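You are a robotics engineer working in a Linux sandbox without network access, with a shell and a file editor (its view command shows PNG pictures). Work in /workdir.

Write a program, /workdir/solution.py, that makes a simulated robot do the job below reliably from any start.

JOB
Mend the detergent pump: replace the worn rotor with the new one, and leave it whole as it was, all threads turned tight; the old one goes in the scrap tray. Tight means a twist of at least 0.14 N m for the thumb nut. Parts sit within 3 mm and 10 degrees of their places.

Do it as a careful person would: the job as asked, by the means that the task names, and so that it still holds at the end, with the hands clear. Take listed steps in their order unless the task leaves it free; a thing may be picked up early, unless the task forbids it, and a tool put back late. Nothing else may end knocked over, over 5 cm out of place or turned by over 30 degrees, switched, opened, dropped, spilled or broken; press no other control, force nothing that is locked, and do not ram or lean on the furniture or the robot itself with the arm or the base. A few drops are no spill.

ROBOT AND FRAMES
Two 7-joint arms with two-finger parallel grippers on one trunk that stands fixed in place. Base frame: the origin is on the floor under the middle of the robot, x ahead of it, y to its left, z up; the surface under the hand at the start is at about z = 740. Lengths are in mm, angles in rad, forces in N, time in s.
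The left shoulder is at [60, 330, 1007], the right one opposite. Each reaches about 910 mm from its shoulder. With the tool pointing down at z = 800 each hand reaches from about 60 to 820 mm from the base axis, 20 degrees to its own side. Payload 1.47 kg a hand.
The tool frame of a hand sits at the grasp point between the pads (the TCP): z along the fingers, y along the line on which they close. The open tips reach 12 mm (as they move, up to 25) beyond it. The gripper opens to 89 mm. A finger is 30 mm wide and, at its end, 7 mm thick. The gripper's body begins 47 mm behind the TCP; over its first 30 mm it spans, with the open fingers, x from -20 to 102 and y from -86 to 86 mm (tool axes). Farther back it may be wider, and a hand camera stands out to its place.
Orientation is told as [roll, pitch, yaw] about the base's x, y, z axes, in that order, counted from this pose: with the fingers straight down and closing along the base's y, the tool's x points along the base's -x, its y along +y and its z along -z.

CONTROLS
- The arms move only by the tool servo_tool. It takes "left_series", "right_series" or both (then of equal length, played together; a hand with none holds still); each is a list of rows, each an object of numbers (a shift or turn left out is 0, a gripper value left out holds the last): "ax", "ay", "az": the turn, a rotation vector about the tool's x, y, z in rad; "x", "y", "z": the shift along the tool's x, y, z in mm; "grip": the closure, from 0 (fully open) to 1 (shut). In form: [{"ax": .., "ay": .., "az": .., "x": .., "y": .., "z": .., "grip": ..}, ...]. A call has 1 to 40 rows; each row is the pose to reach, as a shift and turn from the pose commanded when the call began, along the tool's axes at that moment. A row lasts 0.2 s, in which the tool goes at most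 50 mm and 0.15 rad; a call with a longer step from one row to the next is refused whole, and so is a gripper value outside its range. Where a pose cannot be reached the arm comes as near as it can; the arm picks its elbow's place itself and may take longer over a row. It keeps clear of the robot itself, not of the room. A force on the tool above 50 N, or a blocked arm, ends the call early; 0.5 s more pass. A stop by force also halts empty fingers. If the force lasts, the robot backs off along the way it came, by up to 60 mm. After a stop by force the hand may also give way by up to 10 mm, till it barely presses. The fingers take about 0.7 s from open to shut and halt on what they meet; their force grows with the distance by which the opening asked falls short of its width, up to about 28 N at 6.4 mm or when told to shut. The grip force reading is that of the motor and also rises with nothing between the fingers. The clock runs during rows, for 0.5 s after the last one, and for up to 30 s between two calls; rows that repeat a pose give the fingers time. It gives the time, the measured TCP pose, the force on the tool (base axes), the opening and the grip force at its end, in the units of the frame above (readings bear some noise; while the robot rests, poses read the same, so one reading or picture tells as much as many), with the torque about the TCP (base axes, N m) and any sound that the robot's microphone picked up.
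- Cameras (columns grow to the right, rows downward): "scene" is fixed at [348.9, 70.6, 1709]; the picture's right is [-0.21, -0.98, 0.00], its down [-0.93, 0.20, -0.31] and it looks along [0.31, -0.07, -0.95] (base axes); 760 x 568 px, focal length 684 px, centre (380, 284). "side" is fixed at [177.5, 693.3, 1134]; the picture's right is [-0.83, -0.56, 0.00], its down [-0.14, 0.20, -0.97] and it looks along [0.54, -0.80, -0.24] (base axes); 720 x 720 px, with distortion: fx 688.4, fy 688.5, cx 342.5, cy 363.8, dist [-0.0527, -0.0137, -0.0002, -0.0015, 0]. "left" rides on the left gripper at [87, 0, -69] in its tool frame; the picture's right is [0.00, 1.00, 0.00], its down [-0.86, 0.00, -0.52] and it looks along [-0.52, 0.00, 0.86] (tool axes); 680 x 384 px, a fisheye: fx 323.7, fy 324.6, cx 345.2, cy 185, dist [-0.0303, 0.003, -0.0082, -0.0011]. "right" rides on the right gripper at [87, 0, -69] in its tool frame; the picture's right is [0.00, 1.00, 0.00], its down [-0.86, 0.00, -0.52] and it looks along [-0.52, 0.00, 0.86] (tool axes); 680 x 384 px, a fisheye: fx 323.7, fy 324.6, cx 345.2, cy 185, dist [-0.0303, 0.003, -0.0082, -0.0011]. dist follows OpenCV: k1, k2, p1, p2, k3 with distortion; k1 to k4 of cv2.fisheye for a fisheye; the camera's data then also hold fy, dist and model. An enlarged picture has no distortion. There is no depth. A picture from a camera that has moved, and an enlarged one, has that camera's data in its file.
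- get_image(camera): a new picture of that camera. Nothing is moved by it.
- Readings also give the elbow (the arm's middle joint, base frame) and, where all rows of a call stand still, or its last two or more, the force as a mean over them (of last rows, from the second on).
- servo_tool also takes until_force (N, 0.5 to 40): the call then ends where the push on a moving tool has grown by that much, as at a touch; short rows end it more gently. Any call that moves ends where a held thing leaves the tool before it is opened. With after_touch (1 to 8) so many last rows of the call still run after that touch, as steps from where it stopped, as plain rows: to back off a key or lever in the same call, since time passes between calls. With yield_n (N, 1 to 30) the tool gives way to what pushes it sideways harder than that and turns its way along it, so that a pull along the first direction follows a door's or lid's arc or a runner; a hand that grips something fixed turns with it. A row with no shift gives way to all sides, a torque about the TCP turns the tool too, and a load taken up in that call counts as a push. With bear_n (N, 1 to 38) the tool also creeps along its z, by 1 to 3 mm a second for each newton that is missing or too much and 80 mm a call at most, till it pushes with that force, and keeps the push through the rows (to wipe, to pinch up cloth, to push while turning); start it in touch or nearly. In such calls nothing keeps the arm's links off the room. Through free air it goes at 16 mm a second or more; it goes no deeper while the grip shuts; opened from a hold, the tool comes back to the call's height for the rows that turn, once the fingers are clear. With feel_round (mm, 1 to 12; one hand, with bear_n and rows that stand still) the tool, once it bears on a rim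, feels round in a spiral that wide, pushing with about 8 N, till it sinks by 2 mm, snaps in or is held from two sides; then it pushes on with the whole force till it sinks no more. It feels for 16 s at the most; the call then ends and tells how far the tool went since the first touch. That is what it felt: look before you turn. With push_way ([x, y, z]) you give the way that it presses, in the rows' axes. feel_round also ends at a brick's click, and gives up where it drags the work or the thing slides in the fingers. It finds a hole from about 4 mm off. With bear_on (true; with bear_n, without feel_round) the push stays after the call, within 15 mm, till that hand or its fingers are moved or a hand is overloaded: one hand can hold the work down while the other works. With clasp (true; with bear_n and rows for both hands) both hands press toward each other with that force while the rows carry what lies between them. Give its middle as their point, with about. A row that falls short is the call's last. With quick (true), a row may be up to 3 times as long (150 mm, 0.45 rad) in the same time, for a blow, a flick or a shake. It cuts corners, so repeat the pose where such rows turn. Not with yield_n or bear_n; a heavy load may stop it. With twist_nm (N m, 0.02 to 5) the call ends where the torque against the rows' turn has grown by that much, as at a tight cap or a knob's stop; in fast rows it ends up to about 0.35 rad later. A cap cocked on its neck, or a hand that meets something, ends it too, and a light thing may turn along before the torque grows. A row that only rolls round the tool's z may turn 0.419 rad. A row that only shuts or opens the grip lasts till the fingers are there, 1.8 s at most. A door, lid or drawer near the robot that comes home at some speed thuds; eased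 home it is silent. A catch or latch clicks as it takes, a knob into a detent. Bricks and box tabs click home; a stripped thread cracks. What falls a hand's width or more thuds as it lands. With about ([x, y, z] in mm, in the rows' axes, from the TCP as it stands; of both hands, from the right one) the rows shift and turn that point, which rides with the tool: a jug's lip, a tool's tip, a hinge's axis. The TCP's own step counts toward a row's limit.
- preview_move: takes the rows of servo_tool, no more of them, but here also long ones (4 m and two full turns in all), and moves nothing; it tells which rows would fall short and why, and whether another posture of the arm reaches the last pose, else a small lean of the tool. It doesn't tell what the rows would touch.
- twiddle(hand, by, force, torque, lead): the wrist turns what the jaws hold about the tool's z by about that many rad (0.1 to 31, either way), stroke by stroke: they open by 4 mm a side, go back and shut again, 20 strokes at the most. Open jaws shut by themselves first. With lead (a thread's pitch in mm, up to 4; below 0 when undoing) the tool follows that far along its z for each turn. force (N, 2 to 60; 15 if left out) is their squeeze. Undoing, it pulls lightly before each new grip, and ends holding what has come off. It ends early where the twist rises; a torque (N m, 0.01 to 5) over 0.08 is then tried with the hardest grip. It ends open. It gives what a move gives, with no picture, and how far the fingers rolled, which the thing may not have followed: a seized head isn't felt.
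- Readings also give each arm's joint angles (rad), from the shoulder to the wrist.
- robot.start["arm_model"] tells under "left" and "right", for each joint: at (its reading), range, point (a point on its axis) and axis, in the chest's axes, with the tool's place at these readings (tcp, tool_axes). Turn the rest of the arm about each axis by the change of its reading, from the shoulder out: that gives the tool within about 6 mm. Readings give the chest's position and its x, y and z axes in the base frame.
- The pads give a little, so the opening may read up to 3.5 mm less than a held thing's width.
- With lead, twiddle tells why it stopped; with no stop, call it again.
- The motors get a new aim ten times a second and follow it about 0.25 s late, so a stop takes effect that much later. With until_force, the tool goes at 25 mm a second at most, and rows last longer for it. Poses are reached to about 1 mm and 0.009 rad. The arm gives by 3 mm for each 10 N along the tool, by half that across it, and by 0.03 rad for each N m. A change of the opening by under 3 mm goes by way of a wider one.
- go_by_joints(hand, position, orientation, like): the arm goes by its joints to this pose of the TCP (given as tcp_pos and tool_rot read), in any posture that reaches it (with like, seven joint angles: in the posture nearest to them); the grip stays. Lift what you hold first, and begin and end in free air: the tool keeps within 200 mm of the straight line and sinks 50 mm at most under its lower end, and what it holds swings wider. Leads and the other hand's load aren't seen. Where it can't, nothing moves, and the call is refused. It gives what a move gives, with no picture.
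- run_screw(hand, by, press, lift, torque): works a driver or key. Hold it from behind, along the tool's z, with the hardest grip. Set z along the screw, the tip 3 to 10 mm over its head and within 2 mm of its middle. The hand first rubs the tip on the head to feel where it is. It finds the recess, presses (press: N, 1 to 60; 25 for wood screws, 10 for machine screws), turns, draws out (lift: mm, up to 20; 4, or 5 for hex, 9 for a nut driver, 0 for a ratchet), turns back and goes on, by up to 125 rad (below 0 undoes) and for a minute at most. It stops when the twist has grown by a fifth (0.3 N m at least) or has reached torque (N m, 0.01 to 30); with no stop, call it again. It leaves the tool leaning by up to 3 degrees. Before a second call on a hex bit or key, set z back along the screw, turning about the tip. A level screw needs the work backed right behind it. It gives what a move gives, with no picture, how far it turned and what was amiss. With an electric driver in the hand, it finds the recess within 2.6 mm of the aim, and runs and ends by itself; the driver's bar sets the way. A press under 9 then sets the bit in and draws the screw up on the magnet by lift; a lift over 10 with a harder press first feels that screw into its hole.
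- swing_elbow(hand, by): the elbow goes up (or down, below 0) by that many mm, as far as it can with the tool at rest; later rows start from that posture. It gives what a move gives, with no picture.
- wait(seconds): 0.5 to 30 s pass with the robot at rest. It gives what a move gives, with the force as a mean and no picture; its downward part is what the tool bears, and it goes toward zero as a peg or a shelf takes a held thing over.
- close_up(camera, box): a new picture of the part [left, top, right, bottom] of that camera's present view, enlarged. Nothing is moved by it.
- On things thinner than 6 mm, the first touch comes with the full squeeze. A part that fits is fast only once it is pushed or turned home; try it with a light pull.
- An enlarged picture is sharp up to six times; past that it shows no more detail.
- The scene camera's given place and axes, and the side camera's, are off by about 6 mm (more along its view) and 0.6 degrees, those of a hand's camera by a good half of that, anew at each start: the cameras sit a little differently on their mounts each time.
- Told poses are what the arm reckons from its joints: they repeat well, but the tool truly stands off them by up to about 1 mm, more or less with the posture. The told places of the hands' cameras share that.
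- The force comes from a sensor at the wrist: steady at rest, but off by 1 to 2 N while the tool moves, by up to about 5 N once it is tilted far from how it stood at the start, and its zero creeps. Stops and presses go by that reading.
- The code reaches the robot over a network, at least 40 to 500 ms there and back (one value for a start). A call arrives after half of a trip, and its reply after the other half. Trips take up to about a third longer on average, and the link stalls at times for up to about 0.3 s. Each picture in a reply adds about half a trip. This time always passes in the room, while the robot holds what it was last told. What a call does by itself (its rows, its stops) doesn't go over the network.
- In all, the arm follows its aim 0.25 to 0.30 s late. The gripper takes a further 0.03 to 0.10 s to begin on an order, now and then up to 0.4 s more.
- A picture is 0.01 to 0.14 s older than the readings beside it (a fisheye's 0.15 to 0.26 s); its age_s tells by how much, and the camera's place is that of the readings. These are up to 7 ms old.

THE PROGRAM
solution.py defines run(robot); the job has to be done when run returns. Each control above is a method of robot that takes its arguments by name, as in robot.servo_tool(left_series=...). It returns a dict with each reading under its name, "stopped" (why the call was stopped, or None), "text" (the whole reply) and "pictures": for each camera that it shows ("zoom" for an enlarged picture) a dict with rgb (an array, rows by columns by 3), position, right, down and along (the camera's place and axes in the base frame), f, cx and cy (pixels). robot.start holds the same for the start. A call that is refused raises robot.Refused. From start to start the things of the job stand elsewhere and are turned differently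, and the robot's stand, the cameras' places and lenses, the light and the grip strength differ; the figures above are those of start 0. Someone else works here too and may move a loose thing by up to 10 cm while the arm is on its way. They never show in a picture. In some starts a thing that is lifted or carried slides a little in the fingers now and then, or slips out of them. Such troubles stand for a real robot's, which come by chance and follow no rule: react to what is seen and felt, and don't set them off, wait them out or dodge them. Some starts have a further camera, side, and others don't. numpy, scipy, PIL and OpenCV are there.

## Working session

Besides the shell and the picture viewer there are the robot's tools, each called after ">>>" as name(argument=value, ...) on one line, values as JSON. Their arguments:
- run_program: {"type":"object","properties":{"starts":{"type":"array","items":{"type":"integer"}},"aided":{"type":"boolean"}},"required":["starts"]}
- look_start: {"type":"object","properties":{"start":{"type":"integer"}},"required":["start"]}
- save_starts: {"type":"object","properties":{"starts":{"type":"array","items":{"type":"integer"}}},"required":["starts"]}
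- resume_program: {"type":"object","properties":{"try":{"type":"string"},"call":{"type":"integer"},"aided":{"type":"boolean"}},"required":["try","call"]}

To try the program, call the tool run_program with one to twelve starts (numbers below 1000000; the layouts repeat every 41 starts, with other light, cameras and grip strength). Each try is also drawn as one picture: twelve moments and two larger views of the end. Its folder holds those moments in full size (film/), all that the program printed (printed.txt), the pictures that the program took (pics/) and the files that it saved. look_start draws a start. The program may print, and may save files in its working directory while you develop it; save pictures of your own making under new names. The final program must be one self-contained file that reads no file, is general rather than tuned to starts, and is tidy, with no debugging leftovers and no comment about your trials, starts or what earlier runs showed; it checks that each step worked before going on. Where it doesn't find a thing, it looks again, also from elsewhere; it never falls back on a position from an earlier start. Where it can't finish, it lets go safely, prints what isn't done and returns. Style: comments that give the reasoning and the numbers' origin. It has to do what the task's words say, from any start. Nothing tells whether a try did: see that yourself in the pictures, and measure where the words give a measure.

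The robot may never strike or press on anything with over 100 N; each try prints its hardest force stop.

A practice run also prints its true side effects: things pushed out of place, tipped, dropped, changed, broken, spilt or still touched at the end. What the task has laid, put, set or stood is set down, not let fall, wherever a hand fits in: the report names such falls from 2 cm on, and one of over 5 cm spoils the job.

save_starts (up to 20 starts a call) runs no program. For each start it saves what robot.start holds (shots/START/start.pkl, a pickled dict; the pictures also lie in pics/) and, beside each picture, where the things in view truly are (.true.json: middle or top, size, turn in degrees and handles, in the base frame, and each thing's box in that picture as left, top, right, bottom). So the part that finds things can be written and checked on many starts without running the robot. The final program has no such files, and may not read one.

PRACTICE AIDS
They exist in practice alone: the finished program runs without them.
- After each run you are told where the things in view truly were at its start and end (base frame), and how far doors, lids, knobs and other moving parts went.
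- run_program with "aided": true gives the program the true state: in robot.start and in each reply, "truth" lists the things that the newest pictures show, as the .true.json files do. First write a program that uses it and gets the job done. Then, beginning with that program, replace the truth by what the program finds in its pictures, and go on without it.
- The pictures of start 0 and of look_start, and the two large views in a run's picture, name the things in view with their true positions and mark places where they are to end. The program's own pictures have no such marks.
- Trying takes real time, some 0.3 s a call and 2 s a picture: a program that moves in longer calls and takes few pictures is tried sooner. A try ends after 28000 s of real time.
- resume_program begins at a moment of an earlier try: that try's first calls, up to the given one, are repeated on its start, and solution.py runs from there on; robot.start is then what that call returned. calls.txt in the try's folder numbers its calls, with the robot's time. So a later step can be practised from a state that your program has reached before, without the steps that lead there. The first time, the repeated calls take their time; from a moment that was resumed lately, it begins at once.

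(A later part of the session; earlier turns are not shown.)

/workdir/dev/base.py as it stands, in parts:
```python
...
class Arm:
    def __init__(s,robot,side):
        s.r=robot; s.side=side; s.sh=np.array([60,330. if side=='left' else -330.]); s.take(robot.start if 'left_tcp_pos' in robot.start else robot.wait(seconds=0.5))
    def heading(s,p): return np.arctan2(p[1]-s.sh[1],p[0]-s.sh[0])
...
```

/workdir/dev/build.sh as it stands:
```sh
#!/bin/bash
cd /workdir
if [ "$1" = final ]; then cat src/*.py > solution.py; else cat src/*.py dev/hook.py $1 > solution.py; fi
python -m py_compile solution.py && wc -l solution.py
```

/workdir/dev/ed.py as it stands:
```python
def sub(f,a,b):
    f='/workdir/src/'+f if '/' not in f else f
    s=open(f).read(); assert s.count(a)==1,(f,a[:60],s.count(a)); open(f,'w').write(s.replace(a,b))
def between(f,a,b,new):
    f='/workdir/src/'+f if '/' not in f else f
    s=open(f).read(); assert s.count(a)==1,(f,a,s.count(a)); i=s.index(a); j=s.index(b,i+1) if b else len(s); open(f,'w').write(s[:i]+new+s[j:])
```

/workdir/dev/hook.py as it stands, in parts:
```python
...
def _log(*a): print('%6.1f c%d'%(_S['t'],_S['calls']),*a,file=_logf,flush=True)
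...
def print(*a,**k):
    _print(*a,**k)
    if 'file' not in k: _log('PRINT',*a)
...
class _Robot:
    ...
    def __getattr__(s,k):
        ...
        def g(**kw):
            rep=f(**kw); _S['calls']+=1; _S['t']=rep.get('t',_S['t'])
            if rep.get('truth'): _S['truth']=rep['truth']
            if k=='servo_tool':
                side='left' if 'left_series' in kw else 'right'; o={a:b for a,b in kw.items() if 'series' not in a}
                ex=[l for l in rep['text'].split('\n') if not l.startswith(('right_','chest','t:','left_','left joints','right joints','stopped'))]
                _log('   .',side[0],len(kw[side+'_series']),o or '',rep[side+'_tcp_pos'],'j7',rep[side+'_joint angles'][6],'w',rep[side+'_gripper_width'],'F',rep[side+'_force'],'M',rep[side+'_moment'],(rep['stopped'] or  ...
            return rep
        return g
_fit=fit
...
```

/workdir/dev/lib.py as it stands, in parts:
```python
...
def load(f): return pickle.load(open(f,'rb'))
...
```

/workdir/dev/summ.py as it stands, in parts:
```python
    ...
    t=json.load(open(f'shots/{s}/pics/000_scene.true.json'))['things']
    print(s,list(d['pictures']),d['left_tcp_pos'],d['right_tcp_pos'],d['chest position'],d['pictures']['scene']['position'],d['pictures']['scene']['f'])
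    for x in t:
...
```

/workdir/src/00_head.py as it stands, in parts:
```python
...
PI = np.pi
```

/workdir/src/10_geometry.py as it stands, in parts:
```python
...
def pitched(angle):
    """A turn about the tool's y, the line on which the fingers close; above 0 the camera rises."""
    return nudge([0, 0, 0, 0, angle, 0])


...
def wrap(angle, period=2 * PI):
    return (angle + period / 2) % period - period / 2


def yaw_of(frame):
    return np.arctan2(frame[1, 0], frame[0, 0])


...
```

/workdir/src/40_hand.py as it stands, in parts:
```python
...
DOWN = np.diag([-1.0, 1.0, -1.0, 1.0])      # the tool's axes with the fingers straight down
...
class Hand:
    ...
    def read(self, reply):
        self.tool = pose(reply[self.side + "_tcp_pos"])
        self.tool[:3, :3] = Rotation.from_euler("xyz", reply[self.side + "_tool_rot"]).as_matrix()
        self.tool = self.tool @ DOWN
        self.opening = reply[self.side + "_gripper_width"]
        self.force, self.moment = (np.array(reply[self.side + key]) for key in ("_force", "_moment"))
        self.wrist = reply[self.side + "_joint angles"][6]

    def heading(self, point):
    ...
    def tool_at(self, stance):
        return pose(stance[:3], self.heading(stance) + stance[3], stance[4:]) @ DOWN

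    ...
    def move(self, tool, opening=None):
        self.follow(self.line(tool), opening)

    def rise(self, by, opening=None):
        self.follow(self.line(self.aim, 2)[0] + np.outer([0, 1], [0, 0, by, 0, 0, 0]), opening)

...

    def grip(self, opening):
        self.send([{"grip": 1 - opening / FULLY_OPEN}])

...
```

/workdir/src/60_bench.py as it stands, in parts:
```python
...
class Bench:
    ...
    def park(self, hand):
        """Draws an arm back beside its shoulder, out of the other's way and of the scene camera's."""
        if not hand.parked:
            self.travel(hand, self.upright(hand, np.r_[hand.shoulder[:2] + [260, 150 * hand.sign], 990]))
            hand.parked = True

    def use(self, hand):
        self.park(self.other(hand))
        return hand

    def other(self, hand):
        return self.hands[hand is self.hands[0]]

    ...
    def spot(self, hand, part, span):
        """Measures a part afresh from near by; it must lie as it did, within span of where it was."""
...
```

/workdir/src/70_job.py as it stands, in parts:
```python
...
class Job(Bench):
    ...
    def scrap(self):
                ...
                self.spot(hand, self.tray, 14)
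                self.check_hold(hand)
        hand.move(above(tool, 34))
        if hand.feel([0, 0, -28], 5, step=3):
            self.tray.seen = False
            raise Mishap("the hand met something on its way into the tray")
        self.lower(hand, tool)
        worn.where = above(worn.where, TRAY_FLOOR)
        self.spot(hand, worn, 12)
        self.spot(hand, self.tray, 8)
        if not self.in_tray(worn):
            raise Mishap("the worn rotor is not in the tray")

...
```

```bash
cd /workdir; python - <<'E'
exec(open('/workdir/dev/ed.py').read())
sub('/workdir/dev/hook.py',"'j7',rep[side+'_joint angles'][6],","'j',np.round(rep[side+'_joint angles'],2),")
import pickle,numpy as np
np.set_printoptions(suppress=True,precision=2,linewidth=170)
for i in range(20):
    s=pickle.load(open('/workdir/shots/%d/start.pkl'%i,'rb'))
    print(i,np.array(s['left_joint angles']),np.array(s['right_joint angles']),np.array(s['left_tcp_pos']).round(),np.array(s['right_tcp_pos']).round())
for k,v in s['arm_model']['right'].items(): print(k,v)
E
cat > dev/x1.py <<'E'
def run(robot):
    robot=_Robot(robot); j=Job(robot)
    for h in j.hands:
        def go(x,y,z,turn=PI,pitch=0):
            t=h.tool_at(np.r_[x,y*h.sign,z,turn,0,0])@pitched(pitch)
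            try: h.move(t)
            except Mishap as m: pass
        go(320,480,990); go(670,210,900); go(797,-7,900,PI,0.5); go(670,210,900); go(320,480,990)
        t=h.tool_at(np.r_[420,420*h.sign,990,PI,0,0])
        rep=robot.go_by_joints(hand=h.side,position=[float(v) for v in t[:3,3]],orientation=[0,0,float(wrap(yaw_of(t@DOWN)))],like=[-0.5,0.3,0.3,2.0,0,1.5,0])
        h.read(rep); h.aim=h.tool; _log('GO',rep[h.side+'_joint angles'],rep[h.side+'_elbow'],rep['text'][-300:])
        go(670,210,900); go(797,-7,900,PI,0.5); go(670,210,900); go(320,480,990); go(390,260,850); go(797,-7,900,PI,0.5);  go(400,0,850); go(600,-150,850); go(320,480,990)
E
dev/build.sh dev/x1.py
```

```text
0 [ 1.3  -0.46 -0.93  2.11 -0.37  1.33 -2.63] [ 1.43 -0.52 -0.84  2.1  -0.39  1.41 -2.42] [ 459.  256. 1027.] [ 422. -190. 1050.]
1 [ 0.69 -0.21 -0.23  2.1  -0.05  1.24 -2.66] [ 1.45 -0.38 -0.87  2.07 -0.3   1.33 -2.46] [ 437.  153. 1021.] [ 434. -159. 1036.]
2 [ 1.4  -0.89 -0.75  2.19 -0.56  1.67 -2.34] [ 0.3   0.04  0.22  1.71 -0.01  1.39 -2.62] [ 375.  271. 1072.] [ 487.  -86. 1066.]
3 [-1.1  -0.68  0.65  2.06  0.39  1.64  2.61] [ 0.47  0.09  0.18  1.63 -0.02  1.43 -2.48] [ 391.  365. 1111.] [ 462.  -27. 1076.]
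4 [ 1.53 -0.45 -1.3   1.89 -0.44  1.4  -2.8 ] [ 0.75 -0.23 -0.07  1.97 -0.02  1.39 -2.46] [ 518.  337. 1040.] [ 384.  -75. 1073.]
5 [ 0.89 -0.47 -0.54  2.05 -0.24  1.51 -2.73] [ 0.64 -0.16  0.07  1.96  0.01  1.33 -2.44] [ 416.  265. 1096.] [ 389.  -48. 1054.]
6 [ 0.66 -0.36 -0.26  2.1  -0.09  1.39 -2.71] [ 1.46 -0.32 -0.9   2.11 -0.26  1.24 -2.47] [ 416.  204. 1067.] [ 439. -146. 1008.]
7 [ 0.65 -0.62 -0.35  2.23 -0.2   1.51 -2.77] [ 0.43  0.07  0.21  1.57 -0.02  1.5  -2.5 ] [ 366.  283. 1082.] [ 461.  -39. 1101.]
8 [ 0.76 -0.69 -0.52  2.25 -0.32  1.52 -2.78] [ 0.65 -0.12  0.07  1.82  0.01  1.44 -2.42] [ 370.  327. 1072.] [ 390.  -36. 1090.]
9 [ 0.78 -0.63 -0.52  2.16 -0.3   1.55 -2.79] [ 0.65 -0.14  0.07  1.93  0.01  1.35 -2.43] [ 384.  322. 1090.] [ 389.  -43. 1060.]
10 [ 1.44 -0.67 -0.86  2.21 -0.5   1.43 -2.37] [ 0.63 -0.11 -0.12  2.04 -0.01  1.21 -2.62] [ 409.  218. 1030.] [ 448. -116. 1008.]
11 [-1.54 -0.48  1.22  2.    0.46  1.34  2.67] [ 0.8  -0.28 -0.14  2.06 -0.04  1.36 -2.47] [ 500.  372. 1018.] [ 380.  -94. 1062.]
12 [-0.9  -0.49  0.6   2.09  0.27  1.47  2.77] [ 0.56  0.17  0.16  1.59 -0.03  1.38 -2.42] [ 424.  371. 1078.] [ 463.   11. 1052.]
13 [ 1.15 -0.78 -0.64  2.19 -0.43  1.62 -2.5 ] [ 0.64 -0.19  0.04  1.86  0.01  1.47 -2.47] [ 368.  279. 1084.] [ 386.  -65. 1101.]
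14 [ 0.91 -0.34 -0.25  2.08 -0.09  1.39 -2.46] [ 1.41 -0.51 -0.87  2.2  -0.4   1.32 -2.42] [ 375.  112. 1068.] [ 421. -191. 1016.]
15 [ 0.64 -0.43 -0.28  2.17 -0.12  1.39 -2.74] [ 1.45 -0.38 -0.88  2.1  -0.3   1.3  -2.46] [ 403.  228. 1061.] [ 434. -159. 1024.]
16 [ 0.65 -0.21 -0.39  2.11 -0.08  1.23 -2.85] [ 0.98 -0.34 -0.31  2.07 -0.1   1.4  -2.44] [ 469.  237. 1015.] [ 376. -110. 1069.]
17 [-0.78 -0.27  0.4   2.16  0.11  1.23  2.71] [ 0.48 -0.03  0.09  1.84  0.    1.33 -2.58] [ 442.  464. 1014.] [ 456.  -77. 1050.]
18 [ 0.83 -0.68 -0.47  2.21 -0.29  1.56 -2.68] [ 0.64 -0.15  0.07  1.85  0.01  1.44 -2.44] [ 363.  288. 1088.] [ 389.  -45. 1089.]
19 [ 1.04 -0.56 -0.56  2.03 -0.29  1.61 -2.59] [ 0.98 -0.34 -0.31  2.05 -0.1   1.42 -2.44] [ 391.  248. 1118.] [ 375. -110. 1078.]
at [0.98053, -0.33685, -0.30857, 2.045, -0.10123, 1.42017, -2.4384]
range [[-3.05433, 3.05433], [-2.02458, 2.05949], [-3.05433, 3.05433], [-0.05236, 3.15905], [-3.05433, 3.05433], [-1.65806, 3.10669], [-3.05433, 3.05433]]
point [[60.0, -330.0, 0.0], [60.0, -330.0, 0.0], [6.1, -410.5, 276.5], [45.6, -380.1, 293.1], [317.7, -159.5, 317.6], [317.7, -159.5, 317.6], [375.6, -110.3, 220.6]]
axis [[0.0, 0.0, 1.0], [-0.8308, 0.5565, 0.0], [-0.1839, -0.2746, 0.9438], [-0.6321, 0.7684, 0.1004], [0.7537, 0.6397, -0.1508], [-0.6471, 0.7624, 0.0004], [-0.0008, -0.0001, -1.0]]
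slides [False, False, False, False, False, False, False]
tcp [375.5, -110.3, 70.8]
tool_axes [[-1.0, -0.0005, 0.0008], [-0.0005, 1.0, -0.0001], [-0.0008, -0.0001, -1.0]]
1499 solution.py
```

>>> run_program(starts=[2], aided=true)

```text
start 2: the program ran to its end; ended at 102 s after 32 calls; force stops 0; side effects: none; picture: runs/016_start2/film.png
truly, at the start (base frame, mm): new rotor middle [649.0, 76.0, 753.0], turned -67.0 degrees; pump cover middle [670.0, 210.0, 809.0], turned -90.0 degrees; thumb nut middle [670.0, 258.0, 810.0], turned -90.0 degrees; thumb nut middle [670.0, 162.0, 810.0], turned -90.0 degrees; worn rotor middle [670.0, 210.0, 799.0], turned -90.0 degrees; scrap tray top [799.0, -25.0, 744.0], turned -125.0 degrees; scrap tray middle [799.0, -25.0, 754.0], turned -125.0 degrees
truly, at the end (base frame, mm): new rotor middle [649.0, 76.0, 753.0], turned -67.0 degrees; pump cover middle [670.0, 210.0, 809.0], turned -90.0 degrees; thumb nut middle [670.0, 258.0, 810.0], turned -90.0 degrees; thumb nut middle [670.0, 162.0, 810.0], turned -90.0 degrees; worn rotor middle [670.0, 210.0, 799.0], turned -90.0 degrees; scrap tray top [799.0, -25.0, 744.0], turned -125.0 degrees
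```

```bash
cd /workdir; cat runs/016_start2/log.txt | sed -e 's/ w .* M \[[^]]*\]//' | cut -c1-260
```

```text
   5.5 c1    . l 24  [331.3, 434.9, 1007.7] j [ 0.37 -0.79 -0.56  2.47 -0.39  1.4  -0.23]  
   7.7 c2    . l 8  [320.4, 480.1, 990.2] j [ 0.13 -0.71 -0.52  2.5  -0.35  1.3   0.34]  
  11.4 c3    . l 15  [669.6, 209.9, 900.3] j [ 0.49  0.6  -0.4   1.44  0.24  1.14 -0.14]  
  14.1 c4    . l 10  [796.6, -7.5, 900.1] j [ 0.55  1.02 -0.25  0.9   0.28  0.75 -0.11]  
  16.7 c5    . l 10  [670.2, 210.2, 901.0] j [ 0.47  0.6  -0.37  1.44  0.23  1.15 -0.13]  
  20.4 c6    . l 15  [320.4, 480.0, 990.7] j [ 0.15 -0.73 -0.54  2.5  -0.36  1.31  0.35]  
  22.0 c7 GO [-0.276, -0.349, 0.03, 2.323, 0.007, 1.164, -0.007] [12.1, 315.0, 1300.0] 
right_moment: [-0.04, 0.03, 0.01]
right_gripper_width: 88.9
right_gripper_force: 0.1
right_joint angles: [0.304, 0.044, 0.222, 1.709, -0.01, 1.389, -2.615]
right_elbow: [117.9, -299.9, 1296.9]
chest position: [-0.0, 0.1, 1007.0]
chest axes: [[1.0, -0.0001, 0.0], [0.0001, 1.0, 0.0], [0.0, 0.0, 1.0]]
  25.1 c8    . l 12  [669.8, 209.5, 900.5] j [ 0.03  0.58  0.22  1.44 -0.13  1.14  0.08]  
  27.7 c9    . l 10  [796.7, -7.4, 901.7] j [ 0.32  1.02  0.22  0.88 -0.24  0.76  0.1 ]  
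  30.4 c10    . l 10  [669.7, 210.7, 900.3] j [ 0.04  0.58  0.2   1.44 -0.12  1.13  0.07]  
  34.1 c11    . l 15  [320.1, 479.9, 990.0] j [-0.43 -0.61 -0.08  2.52 -0.05  1.23  0.04]  
  36.7 c12    . l 10  [389.9, 259.9, 849.6] j [-0.01 -0.26  0.23  2.67  0.09  0.72 -0.07]  
  40.6 c13    . l 16  [796.4, -6.7, 900.6] j [ 0.33  1.02  0.21  0.89 -0.24  0.76  0.1 ]  
  42.6 c14    . l 14  [590.0, -2.8, 873.9] j [ 0.34  0.47  0.26  1.78 -0.24  0.68  0.17]  left hand out of reach, approached as far as the arm can: row 7 (row 7: the arm would meet the other arm; short by 8.0 mm and 0.017 rad)
  42.6 c14 MISHAP the left arm was stopped: the arm fell short [('new rotor', [649.0, 76.0, 753.0], -67.0, 0), ('pump cover', [670.0, 210.0, 809.0], -90.0, 0), ('thumb nut', [670.0, 258.0, 810.0], -90.0, 0), ('thumb nut', [670.0, 162.0, 810.0], -90.0, 0), ('wo
  45.1 c15    . l 7  [592.5, -35.8, 868.4] j [-0.25  1.1   1.34  1.53 -1.22  1.25  0.61]  left hand out of reach, approached as far as the arm can: row 2 (row 2: the arm would meet the other arm; short by 10.0 mm and 0.017 rad)
  45.1 c15 MISHAP the left arm was stopped: the arm fell short [('new rotor', [649.0, 76.0, 753.0], -67.0, 0), ('pump cover', [670.0, 210.0, 809.0], -90.0, 0), ('thumb nut', [670.0, 258.0, 810.0], -90.0, 0), ('thumb nut', [670.0, 162.0, 810.0], -90.0, 0), ('wo
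  49.4 c16    . l 18  [320.3, 480.3, 990.0] j [-2.23  1.29  2.26  2.42 -0.85  1.77  0.89]  
  54.9 c17    . r 24  [352.6, -403.7, 1004.3] j [-0.35 -0.61  0.08  2.48  0.05  1.27 -0.56]  
  57.1 c18    . r 8  [319.9, -480.2, 990.0] j [-0.6  -0.61  0.06  2.52  0.04  1.23 -0.04]  
  60.8 c19    . r 15  [670.0, -210.1, 899.9] j [-0.11  0.61  0.42  1.44 -0.26  1.14  0.15]  
  63.5 c20    . r 10  [797.6, 6.8, 899.7] j [ 0.26  1.05  0.38  0.86 -0.42  0.78  0.17]  
  66.1 c21    . r 10  [669.9, -210.3, 900.1] j [-0.11  0.61  0.41  1.44 -0.25  1.14  0.14]  
  69.8 c22    . r 15  [320.2, -479.7, 989.8] j [-0.63 -0.61  0.09  2.52  0.06  1.23 -0.05]  
  71.0 c23 GO [-0.284, -0.347, 0.038, 2.323, 0.012, 1.164, -0.01] [11.9, -313.9, 1300.1] 
right_moment: [-0.07, 0.02, -0.01]
right_gripper_width: 88.9
right_gripper_force: 0.1
right_joint angles: [-0.284, -0.347, 0.038, 2.323, 0.012, 1.164, -0.01]
right_elbow: [11.9, -313.9, 1300.1]
chest position: [0.1, 0.1, 1007.0]
chest axes: [[1.0, 0.0001, 0.0], [-0.0001, 1.0, 0.0], [0.0, 0.0, 1.0]]
  74.1 c24    . r 12  [669.4, -210.5, 900.0] j [ 0.02  0.58  0.23  1.45 -0.14  1.13  0.08]  
  76.8 c25    . r 10  [796.3, 6.3, 899.8] j [ 0.32  1.02  0.23  0.88 -0.26  0.76  0.1 ]  
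  79.4 c26    . r 10  [670.0, -210.5, 899.8] j [ 0.04  0.58  0.21  1.44 -0.12  1.13  0.07]  
  83.1 c27    . r 15  [319.6, -480.0, 989.7] j [-0.44 -0.61 -0.07  2.52 -0.04  1.23  0.05]  
  85.7 c28    . r 10  [389.9, -259.4, 849.6] j [-0.02 -0.26  0.23  2.67  0.1   0.72 -0.08]  
  89.6 c29    . r 16  [796.2, 6.8, 900.1] j [ 0.33  1.02  0.21  0.88 -0.24  0.76  0.09]  
  92.9 c30    . r 13  [399.6, 0.0, 849.9] j [ 0.37  0.18  0.41  2.19 -0.1   0.78  0.07]  
  97.0 c31    . r 10  [598.0, 149.1, 849.8] j [ 0.8   1.26 -0.37  0.4   0.36  1.49 -0.07]  
 101.8 c32    . r 21  [320.2, -479.2, 991.4] j [ 0.33 -0.81 -0.66  2.49 -0.47  1.37  0.47]  
```

```bash
cd /workdir; python - <<'E'
exec(open('/workdir/dev/ed.py').read())
f='40_hand.py'
sub(f,'''        self.wrist = reply[self.side + "_joint angles"][6]
''','''        joints = reply[self.side + "_joint angles"]
        self.upper_arm, self.wrist = joints[2], joints[6]
''')
sub(f,"    def grip(self, opening):",'''    def unwind(self):
        """Has the elbow up and the upper arm untwisted, with the tool where it is; for a parked arm.

        Left to itself the arm drifts into postures in which its first joint runs out on a long reach.
        """
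        place, yaw = self.aim[:3, 3].tolist(), float(yaw_of(self.aim @ DOWN))
        try:
            self.read(self.robot.go_by_joints(hand=self.side, position=place, orientation=[0, 0, yaw],
                                              like=[-0.5, -0.6, 0, 2.5, 0, 1.2, self.wrist]))
            self.aim = self.tool
        except self.robot.Refused:
            print(f"the {self.side} arm keeps its posture")

    def grip(self, opening):''')
f='60_bench.py'
sub(f,"            hand.parked = True\n","            hand.unwind()\n            hand.parked = True\n")
sub(f,"        self.park(self.other(hand))\n","        self.park(self.other(hand))\n        if abs(hand.upper_arm) > 1.1 and not hand.load:\n            self.park(hand)\n")
f='70_job.py'
sub(f,"        self.spot(hand, worn, 12)\n","        hand.rise(35)\n        self.spot(hand, worn, 12)\n")
sub('/workdir/dev/hook.py',"            return rep\n","            if k=='go_by_joints': _log('GO',kw['hand'],rep[kw['hand']+'_joint angles'])\n            return rep\n")
E
dev/build.sh
```

```text
1506 solution.py
```

>>> run_program(starts=[2,3,4,5,6,8,9,10,11,13,14,15], aided=true)

```text
start 2: the program ran to its end; ended at 645 s after 331 calls; force stops 0; side effects: none; picture: runs/017_start2/film.png
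truly, at the start (base frame, mm): new rotor middle [649.0, 76.0, 753.0], turned -67.0 degrees; pump cover middle [670.0, 210.0, 809.0], turned -90.0 degrees; thumb nut middle [670.0, 258.0, 810.0], turned -90.0 degrees; thumb nut middle [670.0, 162.0, 810.0], turned -90.0 degrees; worn rotor middle [670.0, 210.0, 799.0], turned -90.0 degrees; scrap tray top [799.0, -25.0, 744.0], turned -125.0 degrees; scrap tray middle [799.0, -25.0, 754.0], turned -125.0 degrees
truly, at the end (base frame, mm): new rotor middle [670.0, 210.0, 799.0], turned -90.0 degrees; pump cover middle [670.0, 210.0, 809.0], turned -90.0 degrees; thumb nut middle [670.0, 258.0, 810.0], turned -161.0 degrees; thumb nut middle [670.0, 162.0, 810.0], turned -150.0 degrees; worn rotor middle [801.0, -26.0, 756.0], turned 154.0 degrees; scrap tray top [799.0, -25.0, 744.0], turned -125.0 degrees
the scrap tray is not where it was; trying again
the scrap tray is not where it was; trying again
The pump is mended.
t 644.8 views 47

start 3: the program ran to its end; ended at 587 s after 327 calls; force stops 0; side effects: none; picture: runs/017_start3/film.png
truly, at the start (base frame, mm): new rotor middle [688.0, 54.0, 753.0], turned 2.0 degrees; pump cover middle [620.0, 260.0, 809.0], turned -90.0 degrees; thumb nut middle [620.0, 308.0, 810.0], turned -90.0 degrees; thumb nut middle [620.0, 212.0, 810.0], turned -90.0 degrees; worn rotor middle [620.0, 260.0, 799.0], turned -90.0 degrees; scrap tray top [565.0, -11.0, 744.0], turned -70.0 degrees; scrap tray middle [565.0, -11.0, 754.0], turned -70.0 degrees
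truly, at the end (base frame, mm): new rotor middle [620.0, 260.0, 799.0], turned 90.0 degrees; pump cover middle [620.0, 260.0, 809.0], turned -90.0 degrees; thumb nut middle [620.0, 308.0, 810.0], turned -175.0 degrees; thumb nut middle [620.0, 212.0, 810.0], turned -176.0 degrees; worn rotor middle [563.0, -11.0, 756.0], turned -170.0 degrees; scrap tray top [565.0, -11.0, 744.0], turned -70.0 degrees
the scrap tray is not where it was; trying again
the scrap tray is not where it was; trying again
the worn rotor is not where it was; trying again
the scrap tray is not where it was; trying again
the left arm was stopped: the arm fell short; trying again
The pump is mended.
t 586.9 views 47

start 4: the program ran to its end; ended at 562 s after 269 calls; force stops 0; side effects: none; picture: runs/017_start4/film.png
truly, at the start (base frame, mm): new rotor middle [517.0, 8.0, 753.0], turned -82.0 degrees; pump cover middle [620.0, 210.0, 809.0], turned -90.0 degrees; thumb nut middle [620.0, 258.0, 810.0], turned -90.0 degrees; thumb nut middle [620.0, 162.0, 810.0], turned -90.0 degrees; worn rotor middle [620.0, 210.0, 799.0], turned -90.0 degrees; scrap tray top [687.0, 40.0, 744.0], turned 154.0 degrees; scrap tray middle [687.0, 40.0, 754.0], turned 154.0 degrees
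truly, at the end (base frame, mm): new rotor middle [620.0, 210.0, 799.0], turned -90.0 degrees; pump cover middle [621.0, 210.0, 809.0], turned -90.0 degrees; thumb nut middle [620.0, 258.0, 810.0], turned -168.0 degrees; thumb nut middle [620.0, 162.0, 810.0], turned -174.0 degrees; worn rotor middle [687.0, 40.0, 756.0], turned -115.0 degrees; scrap tray top [687.0, 40.0, 744.0], turned 154.0 degrees
The pump is mended.
t 561.9 views 34

start 5: the program ran to its end; ended at 651 s after 272 calls; force stops 0; side effects: none; picture: runs/017_start5/film.png
truly, at the start (base frame, mm): new rotor middle [595.0, 23.0, 753.0], turned -17.0 degrees; pump cover middle [570.0, 210.0, 809.0], turned -90.0 degrees; thumb nut middle [570.0, 258.0, 810.0], turned -90.0 degrees; thumb nut middle [570.0, 162.0, 810.0], turned -90.0 degrees; worn rotor middle [570.0, 210.0, 799.0], turned -90.0 degrees; scrap tray top [736.0, -116.0, 744.0], turned -112.0 degrees
truly, at the end (base frame, mm): new rotor middle [570.0, 210.0, 799.0], turned -90.0 degrees; pump cover middle [571.0, 209.0, 809.0], turned -90.0 degrees; thumb nut middle [570.0, 258.0, 810.0], turned -155.0 degrees; thumb nut middle [570.0, 162.0, 810.0], turned 167.0 degrees; worn rotor middle [721.0, -106.0, 756.0], turned 147.0 degrees; scrap tray top [736.0, -116.0, 744.0], turned -112.0 degrees
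The pump is mended.
t 650.9 views 34

start 6: the program ran to its end; ended at 576 s after 298 calls; force stops 0; side effects: none; picture: runs/017_start6/film.png
truly, at the start (base frame, mm): new rotor middle [542.0, -6.0, 753.0], turned 39.0 degrees; pump cover middle [570.0, 160.0, 809.0], turned -90.0 degrees; thumb nut middle [570.0, 208.0, 810.0], turned -90.0 degrees; thumb nut middle [570.0, 112.0, 810.0], turned -90.0 degrees; worn rotor middle [570.0, 160.0, 799.0], turned -90.0 degrees; scrap tray top [636.0, -135.0, 744.0], turned -72.0 degrees; scrap tray middle [636.0, -135.0, 754.0], turned -72.0 degrees
truly, at the end (base frame, mm): new rotor middle [570.0, 160.0, 799.0], turned 90.0 degrees; pump cover middle [570.0, 160.0, 809.0], turned -90.0 degrees; thumb nut middle [570.0, 208.0, 810.0], turned 168.0 degrees; thumb nut middle [570.0, 112.0, 810.0], turned 142.0 degrees; worn rotor middle [634.0, -132.0, 756.0], turned 141.0 degrees; scrap tray top [636.0, -135.0, 744.0], turned -72.0 degrees
the new rotor is not where it was; trying again
The pump is mended.
t 575.6 views 37

start 8: the program ran to its end; ended at 569 s after 285 calls; force stops 0; side effects: none; picture: runs/017_start8/film.png
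truly, at the start (base frame, mm): new rotor middle [600.0, 312.0, 753.0], turned 112.0 degrees; pump cover middle [570.0, 160.0, 809.0], turned -90.0 degrees; thumb nut middle [570.0, 208.0, 810.0], turned -90.0 degrees; thumb nut middle [570.0, 112.0, 810.0], turned -90.0 degrees; worn rotor middle [570.0, 160.0, 799.0], turned -90.0 degrees; scrap tray top [575.0, -118.0, 744.0], turned -89.0 degrees; scrap tray middle [575.0, -118.0, 754.0], turned -89.0 degrees
truly, at the end (base frame, mm): new rotor middle [570.0, 160.0, 799.0], turned 90.0 degrees; pump cover middle [571.0, 160.0, 809.0], turned -90.0 degrees; thumb nut middle [570.0, 208.0, 810.0], turned -171.0 degrees; thumb nut middle [570.0, 112.0, 810.0], turned 175.0 degrees; worn rotor middle [575.0, -118.0, 756.0], turned -176.0 degrees; scrap tray top [575.0, -118.0, 744.0], turned -89.0 degrees
the scrap tray is not where it was; trying again
The pump is mended.
t 569.0 views 39

start 9: the program ran to its end; ended at 513 s after 270 calls; force stops 0; side effects: none; picture: runs/017_start9/film.png
truly, at the start (base frame, mm): new rotor middle [545.0, 32.0, 753.0], turned -113.0 degrees; pump cover middle [620.0, 210.0, 809.0], turned -90.0 degrees; thumb nut middle [620.0, 258.0, 810.0], turned -90.0 degrees; thumb nut middle [620.0, 162.0, 810.0], turned -90.0 degrees; worn rotor middle [620.0, 210.0, 799.0], turned -90.0 degrees; scrap tray top [763.0, -12.0, 744.0], turned -139.0 degrees
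truly, at the end (base frame, mm): new rotor middle [620.0, 210.0, 799.0], turned -90.0 degrees; pump cover middle [620.0, 209.0, 809.0], turned -90.0 degrees; thumb nut middle [620.0, 258.0, 810.0], turned -165.0 degrees; thumb nut middle [620.0, 162.0, 810.0], turned 169.0 degrees; worn rotor middle [760.0, -9.0, 756.0], turned 154.0 degrees; scrap tray top [763.0, -12.0, 744.0], turned -139.0 degrees
The pump is mended.
t 513.2 views 34

start 10: the program ran to its end; ended at 620 s after 280 calls; force stops 0; side effects: none; picture: runs/017_start10/film.png
truly, at the start (base frame, mm): new rotor middle [481.0, -71.0, 753.0], turned -6.0 degrees; pump cover middle [570.0, 160.0, 809.0], turned -90.0 degrees; thumb nut middle [570.0, 208.0, 810.0], turned -90.0 degrees; thumb nut middle [570.0, 112.0, 810.0], turned -90.0 degrees; worn rotor middle [570.0, 160.0, 799.0], turned -90.0 degrees; scrap tray top [614.0, -33.0, 744.0], turned -85.0 degrees; scrap tray middle [614.0, -33.0, 754.0], turned -85.0 degrees
truly, at the end (base frame, mm): new rotor middle [570.0, 160.0, 799.0], turned 90.0 degrees; pump cover middle [570.0, 160.0, 809.0], turned -90.0 degrees; thumb nut middle [570.0, 208.0, 810.0], turned -160.0 degrees; thumb nut middle [570.0, 112.0, 810.0], turned 177.0 degrees; worn rotor middle [614.0, -34.0, 756.0], turned -124.0 degrees; scrap tray top [614.0, -33.0, 744.0], turned -85.0 degrees
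The pump is mended.
t 619.7 views 34

start 11: the program ran to its end; ended at 542 s after 275 calls; force stops 0; side effects: none; picture: runs/017_start11/film.png
truly, at the start (base frame, mm): new rotor middle [685.0, 80.0, 753.0], turned -19.0 degrees; pump cover middle [670.0, 210.0, 809.0], turned -90.0 degrees; thumb nut middle [670.0, 258.0, 810.0], turned -90.0 degrees; thumb nut middle [670.0, 162.0, 810.0], turned -90.0 degrees; worn rotor middle [670.0, 210.0, 799.0], turned -90.0 degrees; scrap tray top [667.0, -48.0, 744.0], turned 14.0 degrees; scrap tray middle [667.0, -48.0, 754.0], turned 14.0 degrees; leaflet middle [900.0, 289.0, 873.0], turned -87.0 degrees
truly, at the end (base frame, mm): new rotor middle [670.0, 210.0, 799.0], turned -90.0 degrees; pump cover middle [671.0, 210.0, 809.0], turned -90.0 degrees; thumb nut middle [670.0, 258.0, 810.0], turned -169.0 degrees; thumb nut middle [670.0, 162.0, 810.0], turned 178.0 degrees; worn rotor middle [657.0, -43.0, 756.0], turned -122.0 degrees; scrap tray top [667.0, -48.0, 744.0], turned 14.0 degrees
the cover is not where it was; trying again
The pump is mended.
t 541.9 views 36

start 13: the program ran to its end; ended at 620 s after 275 calls; force stops 0; side effects: none; picture: runs/017_start13/film.png
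truly, at the start (base frame, mm): new rotor middle [495.0, 135.0, 753.0], turned -27.0 degrees; pump cover middle [620.0, 210.0, 809.0], turned -90.0 degrees; thumb nut middle [620.0, 258.0, 810.0], turned -90.0 degrees; thumb nut middle [620.0, 162.0, 810.0], turned -90.0 degrees; worn rotor middle [620.0, 210.0, 799.0], turned -90.0 degrees; scrap tray top [559.0, 2.0, 744.0], turned -53.0 degrees; scrap tray middle [559.0, 2.0, 754.0], turned -53.0 degrees
truly, at the end (base frame, mm): new rotor middle [620.0, 210.0, 799.0], turned -90.0 degrees; pump cover middle [621.0, 210.0, 809.0], turned -90.0 degrees; thumb nut middle [620.0, 258.0, 810.0], turned -152.0 degrees; thumb nut middle [620.0, 162.0, 810.0], turned -120.0 degrees; worn rotor middle [558.0, 1.0, 756.0], turned -124.0 degrees; scrap tray top [559.0, 2.0, 744.0], turned -53.0 degrees
The pump is mended.
t 620.1 views 34

start 14: the program ran to its end; ended at 554 s after 280 calls; force stops 0; side effects: none; picture: runs/017_start14/film.png
truly, at the start (base frame, mm): new rotor middle [557.0, -117.0, 753.0], turned -15.0 degrees; pump cover middle [620.0, 60.0, 809.0], turned -90.0 degrees; thumb nut middle [620.0, 108.0, 810.0], turned -90.0 degrees; thumb nut middle [620.0, 12.0, 810.0], turned -90.0 degrees; worn rotor middle [620.0, 60.0, 799.0], turned -90.0 degrees; scrap tray top [682.0, -187.0, 744.0], turned 95.0 degrees; scrap tray middle [682.0, -187.0, 754.0], turned 95.0 degrees
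truly, at the end (base frame, mm): new rotor middle [620.0, 60.0, 799.0], turned 90.0 degrees; pump cover middle [620.0, 61.0, 809.0], turned -90.0 degrees; thumb nut middle [620.0, 108.0, 810.0], turned -172.0 degrees; thumb nut middle [620.0, 12.0, 810.0], turned -165.0 degrees; worn rotor middle [669.0, -177.0, 756.0], turned 139.0 degrees; scrap tray top [682.0, -187.0, 744.0], turned 95.0 degrees
The pump is mended.
t 553.4 views 34

start 15: the program ran to its end; ended at 621 s after 294 calls; force stops 0; side effects: none; picture: runs/017_start15/film.png
truly, at the start (base frame, mm): new rotor middle [744.0, -174.0, 753.0], turned -10.0 degrees; pump cover middle [670.0, 110.0, 809.0], turned -90.0 degrees; thumb nut middle [670.0, 158.0, 810.0], turned -90.0 degrees; thumb nut middle [670.0, 62.0, 810.0], turned -90.0 degrees; worn rotor middle [670.0, 110.0, 799.0], turned -90.0 degrees; scrap tray top [789.0, 31.0, 744.0], turned 80.0 degrees
truly, at the end (base frame, mm): new rotor middle [670.0, 110.0, 799.0], turned -90.0 degrees; pump cover middle [670.0, 110.0, 809.0], turned -90.0 degrees; thumb nut middle [670.0, 158.0, 810.0], turned -163.0 degrees; thumb nut middle [670.0, 62.0, 810.0], turned -162.0 degrees; worn rotor middle [784.0, 33.0, 756.0], turned 158.0 degrees; scrap tray top [789.0, 31.0, 744.0], turned 80.0 degrees
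The pump is mended.
t 620.6 views 41
```

```bash
cd /workdir; for s in 2 3 4 5 6 8 9 10 11 13 14 15; do echo "== $s"; grep -h -E 'SNUG' runs/017_start$s/log.txt | cut -c1-200; grep -h -B1 MISHAP runs/017_start$s/log.txt | grep -v '^--' | cut -c1-130; done
```

```text
== 2
 534.5 c271 SNUG True zero 0.0 j7 0.412 0.12/22.0 0.18/22.0 0.17/22.0 0.13/21.7 0.02/21.3 -0.02/20.6 0.20/20.3 0.20/20.3 0.27/20.3 0.29/20.3
 637.2 c326 SNUG True zero 0.01 j7 0.782 0.15/20.3 0.16/20.3 0.20/20.3 0.30/20.3 0.30/20.3
 273.2 c130   fit v014 spot q0.37 [788.9 -36.5 739.3] y54.9 t0.4 moved [0.44 0.66 0.  ]
 273.2 c130 MISHAP the scrap tray is not where it was [('new rotor', [649.0, 76.0, 753.0], -67.0, 0), ('pump cover', [473.0, 211.0
 330.1 c159   fit v021 spot q0.25 [800.8 -37.8 739.3] y145.1 t0.2 moved [-1.46  0.71  0.  ]
 330.1 c159 MISHAP the scrap tray is not where it was [('new rotor', [649.0, 76.0, 753.0], -67.0, 0), ('pump cover', [473.0, 211.0
== 3
 456.3 c260 SNUG True zero -0.01 j7 0.382 0.09/20.8 0.10/20.4 0.12/20.4 0.13/20.4 0.16/20.4 0.19/20.4 0.35/20.4 0.30/20.4
 579.4 c322 SNUG True zero -0.02 j7 0.284 0.06/21.1 0.01/20.8 0.08/20.8 0.14/20.4 0.15/20.4 0.09/20.4 0.12/20.4 0.27/20.4 0.30/20.4
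 240.1 c122   fit v013 spot q0.43 [565.3 -11.2 739.9] y110.1 t1.3 moved [-0.48  0.13  0.  ]
 240.1 c122 MISHAP the scrap tray is not where it was [('new rotor', [688.0, 54.0, 753.0], 2.0, 0), ('pump cover', [439.0, 276.0, 
 264.8 c140   fit v018 spot q0.53 [564.3 -11.1 739.9] y109.8 t1.1 moved [-1.28 -0.7   0.  ]
 264.8 c140 MISHAP the scrap tray is not where it was [('new rotor', [688.0, 54.0, 753.0], 2.0, 0), ('pump cover', [439.0, 276.0, 
 281.3 c152   fit v021 spot q0.00 [537.2 123.9 739.9] y56.1 t0.0 moved [0. 0. 0.]
 281.3 c152 MISHAP the worn rotor is not where it was [('new rotor', [688.0, 54.0, 753.0], 2.0, 0), ('pump cover', [439.0, 276.0, 
 307.9 c174   fit v028 spot q0.53 [565.2 -10.9 739.9] y109.8 t1.1 moved [ 0.25 -0.32  0.  ]
 307.9 c174 MISHAP the scrap tray is not where it was [('new rotor', [688.0, 54.0, 753.0], 2.0, 0), ('pump cover', [439.0, 276.0, 
 494.5 c276    . l 4  [620.4, 310.7, 857.4] j [ 0.73  0.57 -0.82  1.8   0.5   0.99  1.25] w 33.6 F [0.0, 0.0, 0.4] M [0.0, 0.02, -
 494.5 c276 MISHAP the left arm was stopped: the arm fell short [('new rotor', [620.0, 260.0, 799.0], 90.0, 0), ('pump cover', [62
== 4
 445.1 c211 SNUG True zero 0.0 j7 1.141 0.20/20.4 0.28/20.4 0.36/20.4
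 553.5 c264 SNUG True zero -0.01 j7 1.089 0.17/20.4 0.24/20.4 0.34/20.4
== 5
 516.0 c215 SNUG True zero -0.01 j7 1.068 0.21/20.5 0.27/20.5
 640.5 c267 SNUG True zero -0.01 j7 1.55 0.24/20.5 0.24/20.5
== 6
 449.3 c232 SNUG True zero 0.0 j7 0.489 0.06/22.1 0.10/22.1 0.11/21.6 0.14/21.6 0.06/21.3 -0.04/20.4 0.15/20.4 0.24/20.4 0.30/20.4
 567.9 c293 SNUG True zero 0.0 j7 -0.014 0.12/22.1 0.12/22.1 0.15/22.1 0.14/21.6 0.09/21.3 -0.01/20.7 0.17/20.4 0.20/20.4 0.26/20.4 0.33/20.4
 298.2 c146   fit v018 spot q0.00 [547.2  -2.1 740.5] y31.9 t0.1 moved [0. 0. 0.]
 298.2 c146 MISHAP the new rotor is not where it was [('new rotor', [591.0, -38.0, 753.0], 44.0, 0), ('pump cover', [376.0, 164.0,
== 8
 457.3 c228 SNUG True zero -0.02 j7 1.168 0.30/20.4 0.31/20.4
 558.5 c280 SNUG True zero -0.02 j7 1.253 0.26/20.4 0.24/20.4
 270.0 c125   fit v013 spot q0.44 [ 576.5 -117.6  740.3] y89.2 t1.9 moved [-0.12 -0.56  0.  ]
 270.0 c125 MISHAP the scrap tray is not where it was [('new rotor', [600.0, 312.0, 753.0], 112.0, 0), ('pump cover', [392.0, 164.
== 9
 409.9 c213 SNUG True zero 0.01 j7 0.801 0.18/20.4 0.19/20.4 0.27/20.4 0.35/20.4
 506.1 c265 SNUG True zero 0.0 j7 1.077 0.21/20.4 0.25/20.4
== 10
 480.8 c215 SNUG True zero 0.01 j7 1.208 0.05/20.4 0.05/20.4 0.12/20.4 0.15/20.4 0.10/20.4 0.24/20.4 0.31/20.4
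 607.9 c275 SNUG True zero 0.0 j7 0.742 0.08/22.1 0.09/22.1 0.11/21.6 0.12/21.6 0.09/21.2 0.07/20.8 0.15/20.4 0.19/20.4 0.25/20.4 0.32/20.4
== 11
 437.2 c218 SNUG True zero -0.01 j7 1.077 0.31/20.4 0.34/20.4
 533.8 c270 SNUG True zero -0.01 j7 1.077 0.27/20.7 0.31/20.7
 298.2 c149   fit v021 spot q0.02 [481.7 222.8 740.2] y42.1 t0.0 moved [-0.39 -0.26  0.  ]
 298.2 c149 MISHAP the cover is not where it was [('new rotor', [670.0, 210.0, 799.0], -90.0, 0), ('pump cover', [460.0, 263.0, 75
== 13
 494.5 c218 SNUG True zero 0.01 j7 0.625 0.07/20.4 0.04/20.4 0.11/20.4 0.19/20.4 0.16/20.4 0.27/20.4 0.36/20.4
 611.2 c270 SNUG True zero 0.02 j7 0.679 0.22/20.4 0.26/20.4
== 14
 432.3 c216 SNUG True zero 0.01 j7 0.84 0.05/20.4 0.07/20.4 0.08/20.4 0.13/20.4 0.15/20.4 0.17/20.4 0.28/20.4 0.22/20.4
 544.7 c275 SNUG True zero 0.01 j7 0.569 0.06/22.0 0.08/22.0 0.11/21.6 0.11/21.6 0.06/20.8 0.08/20.4 0.16/20.4 0.21/20.4 0.31/20.4
== 15
 497.0 c235 SNUG True zero 0.0 j7 1.059 0.18/20.4 0.23/20.4 0.36/20.4
 612.1 c289 SNUG True zero 0.01 j7 0.918 0.09/20.4 0.14/20.4 0.23/20.4 0.21/20.4
```

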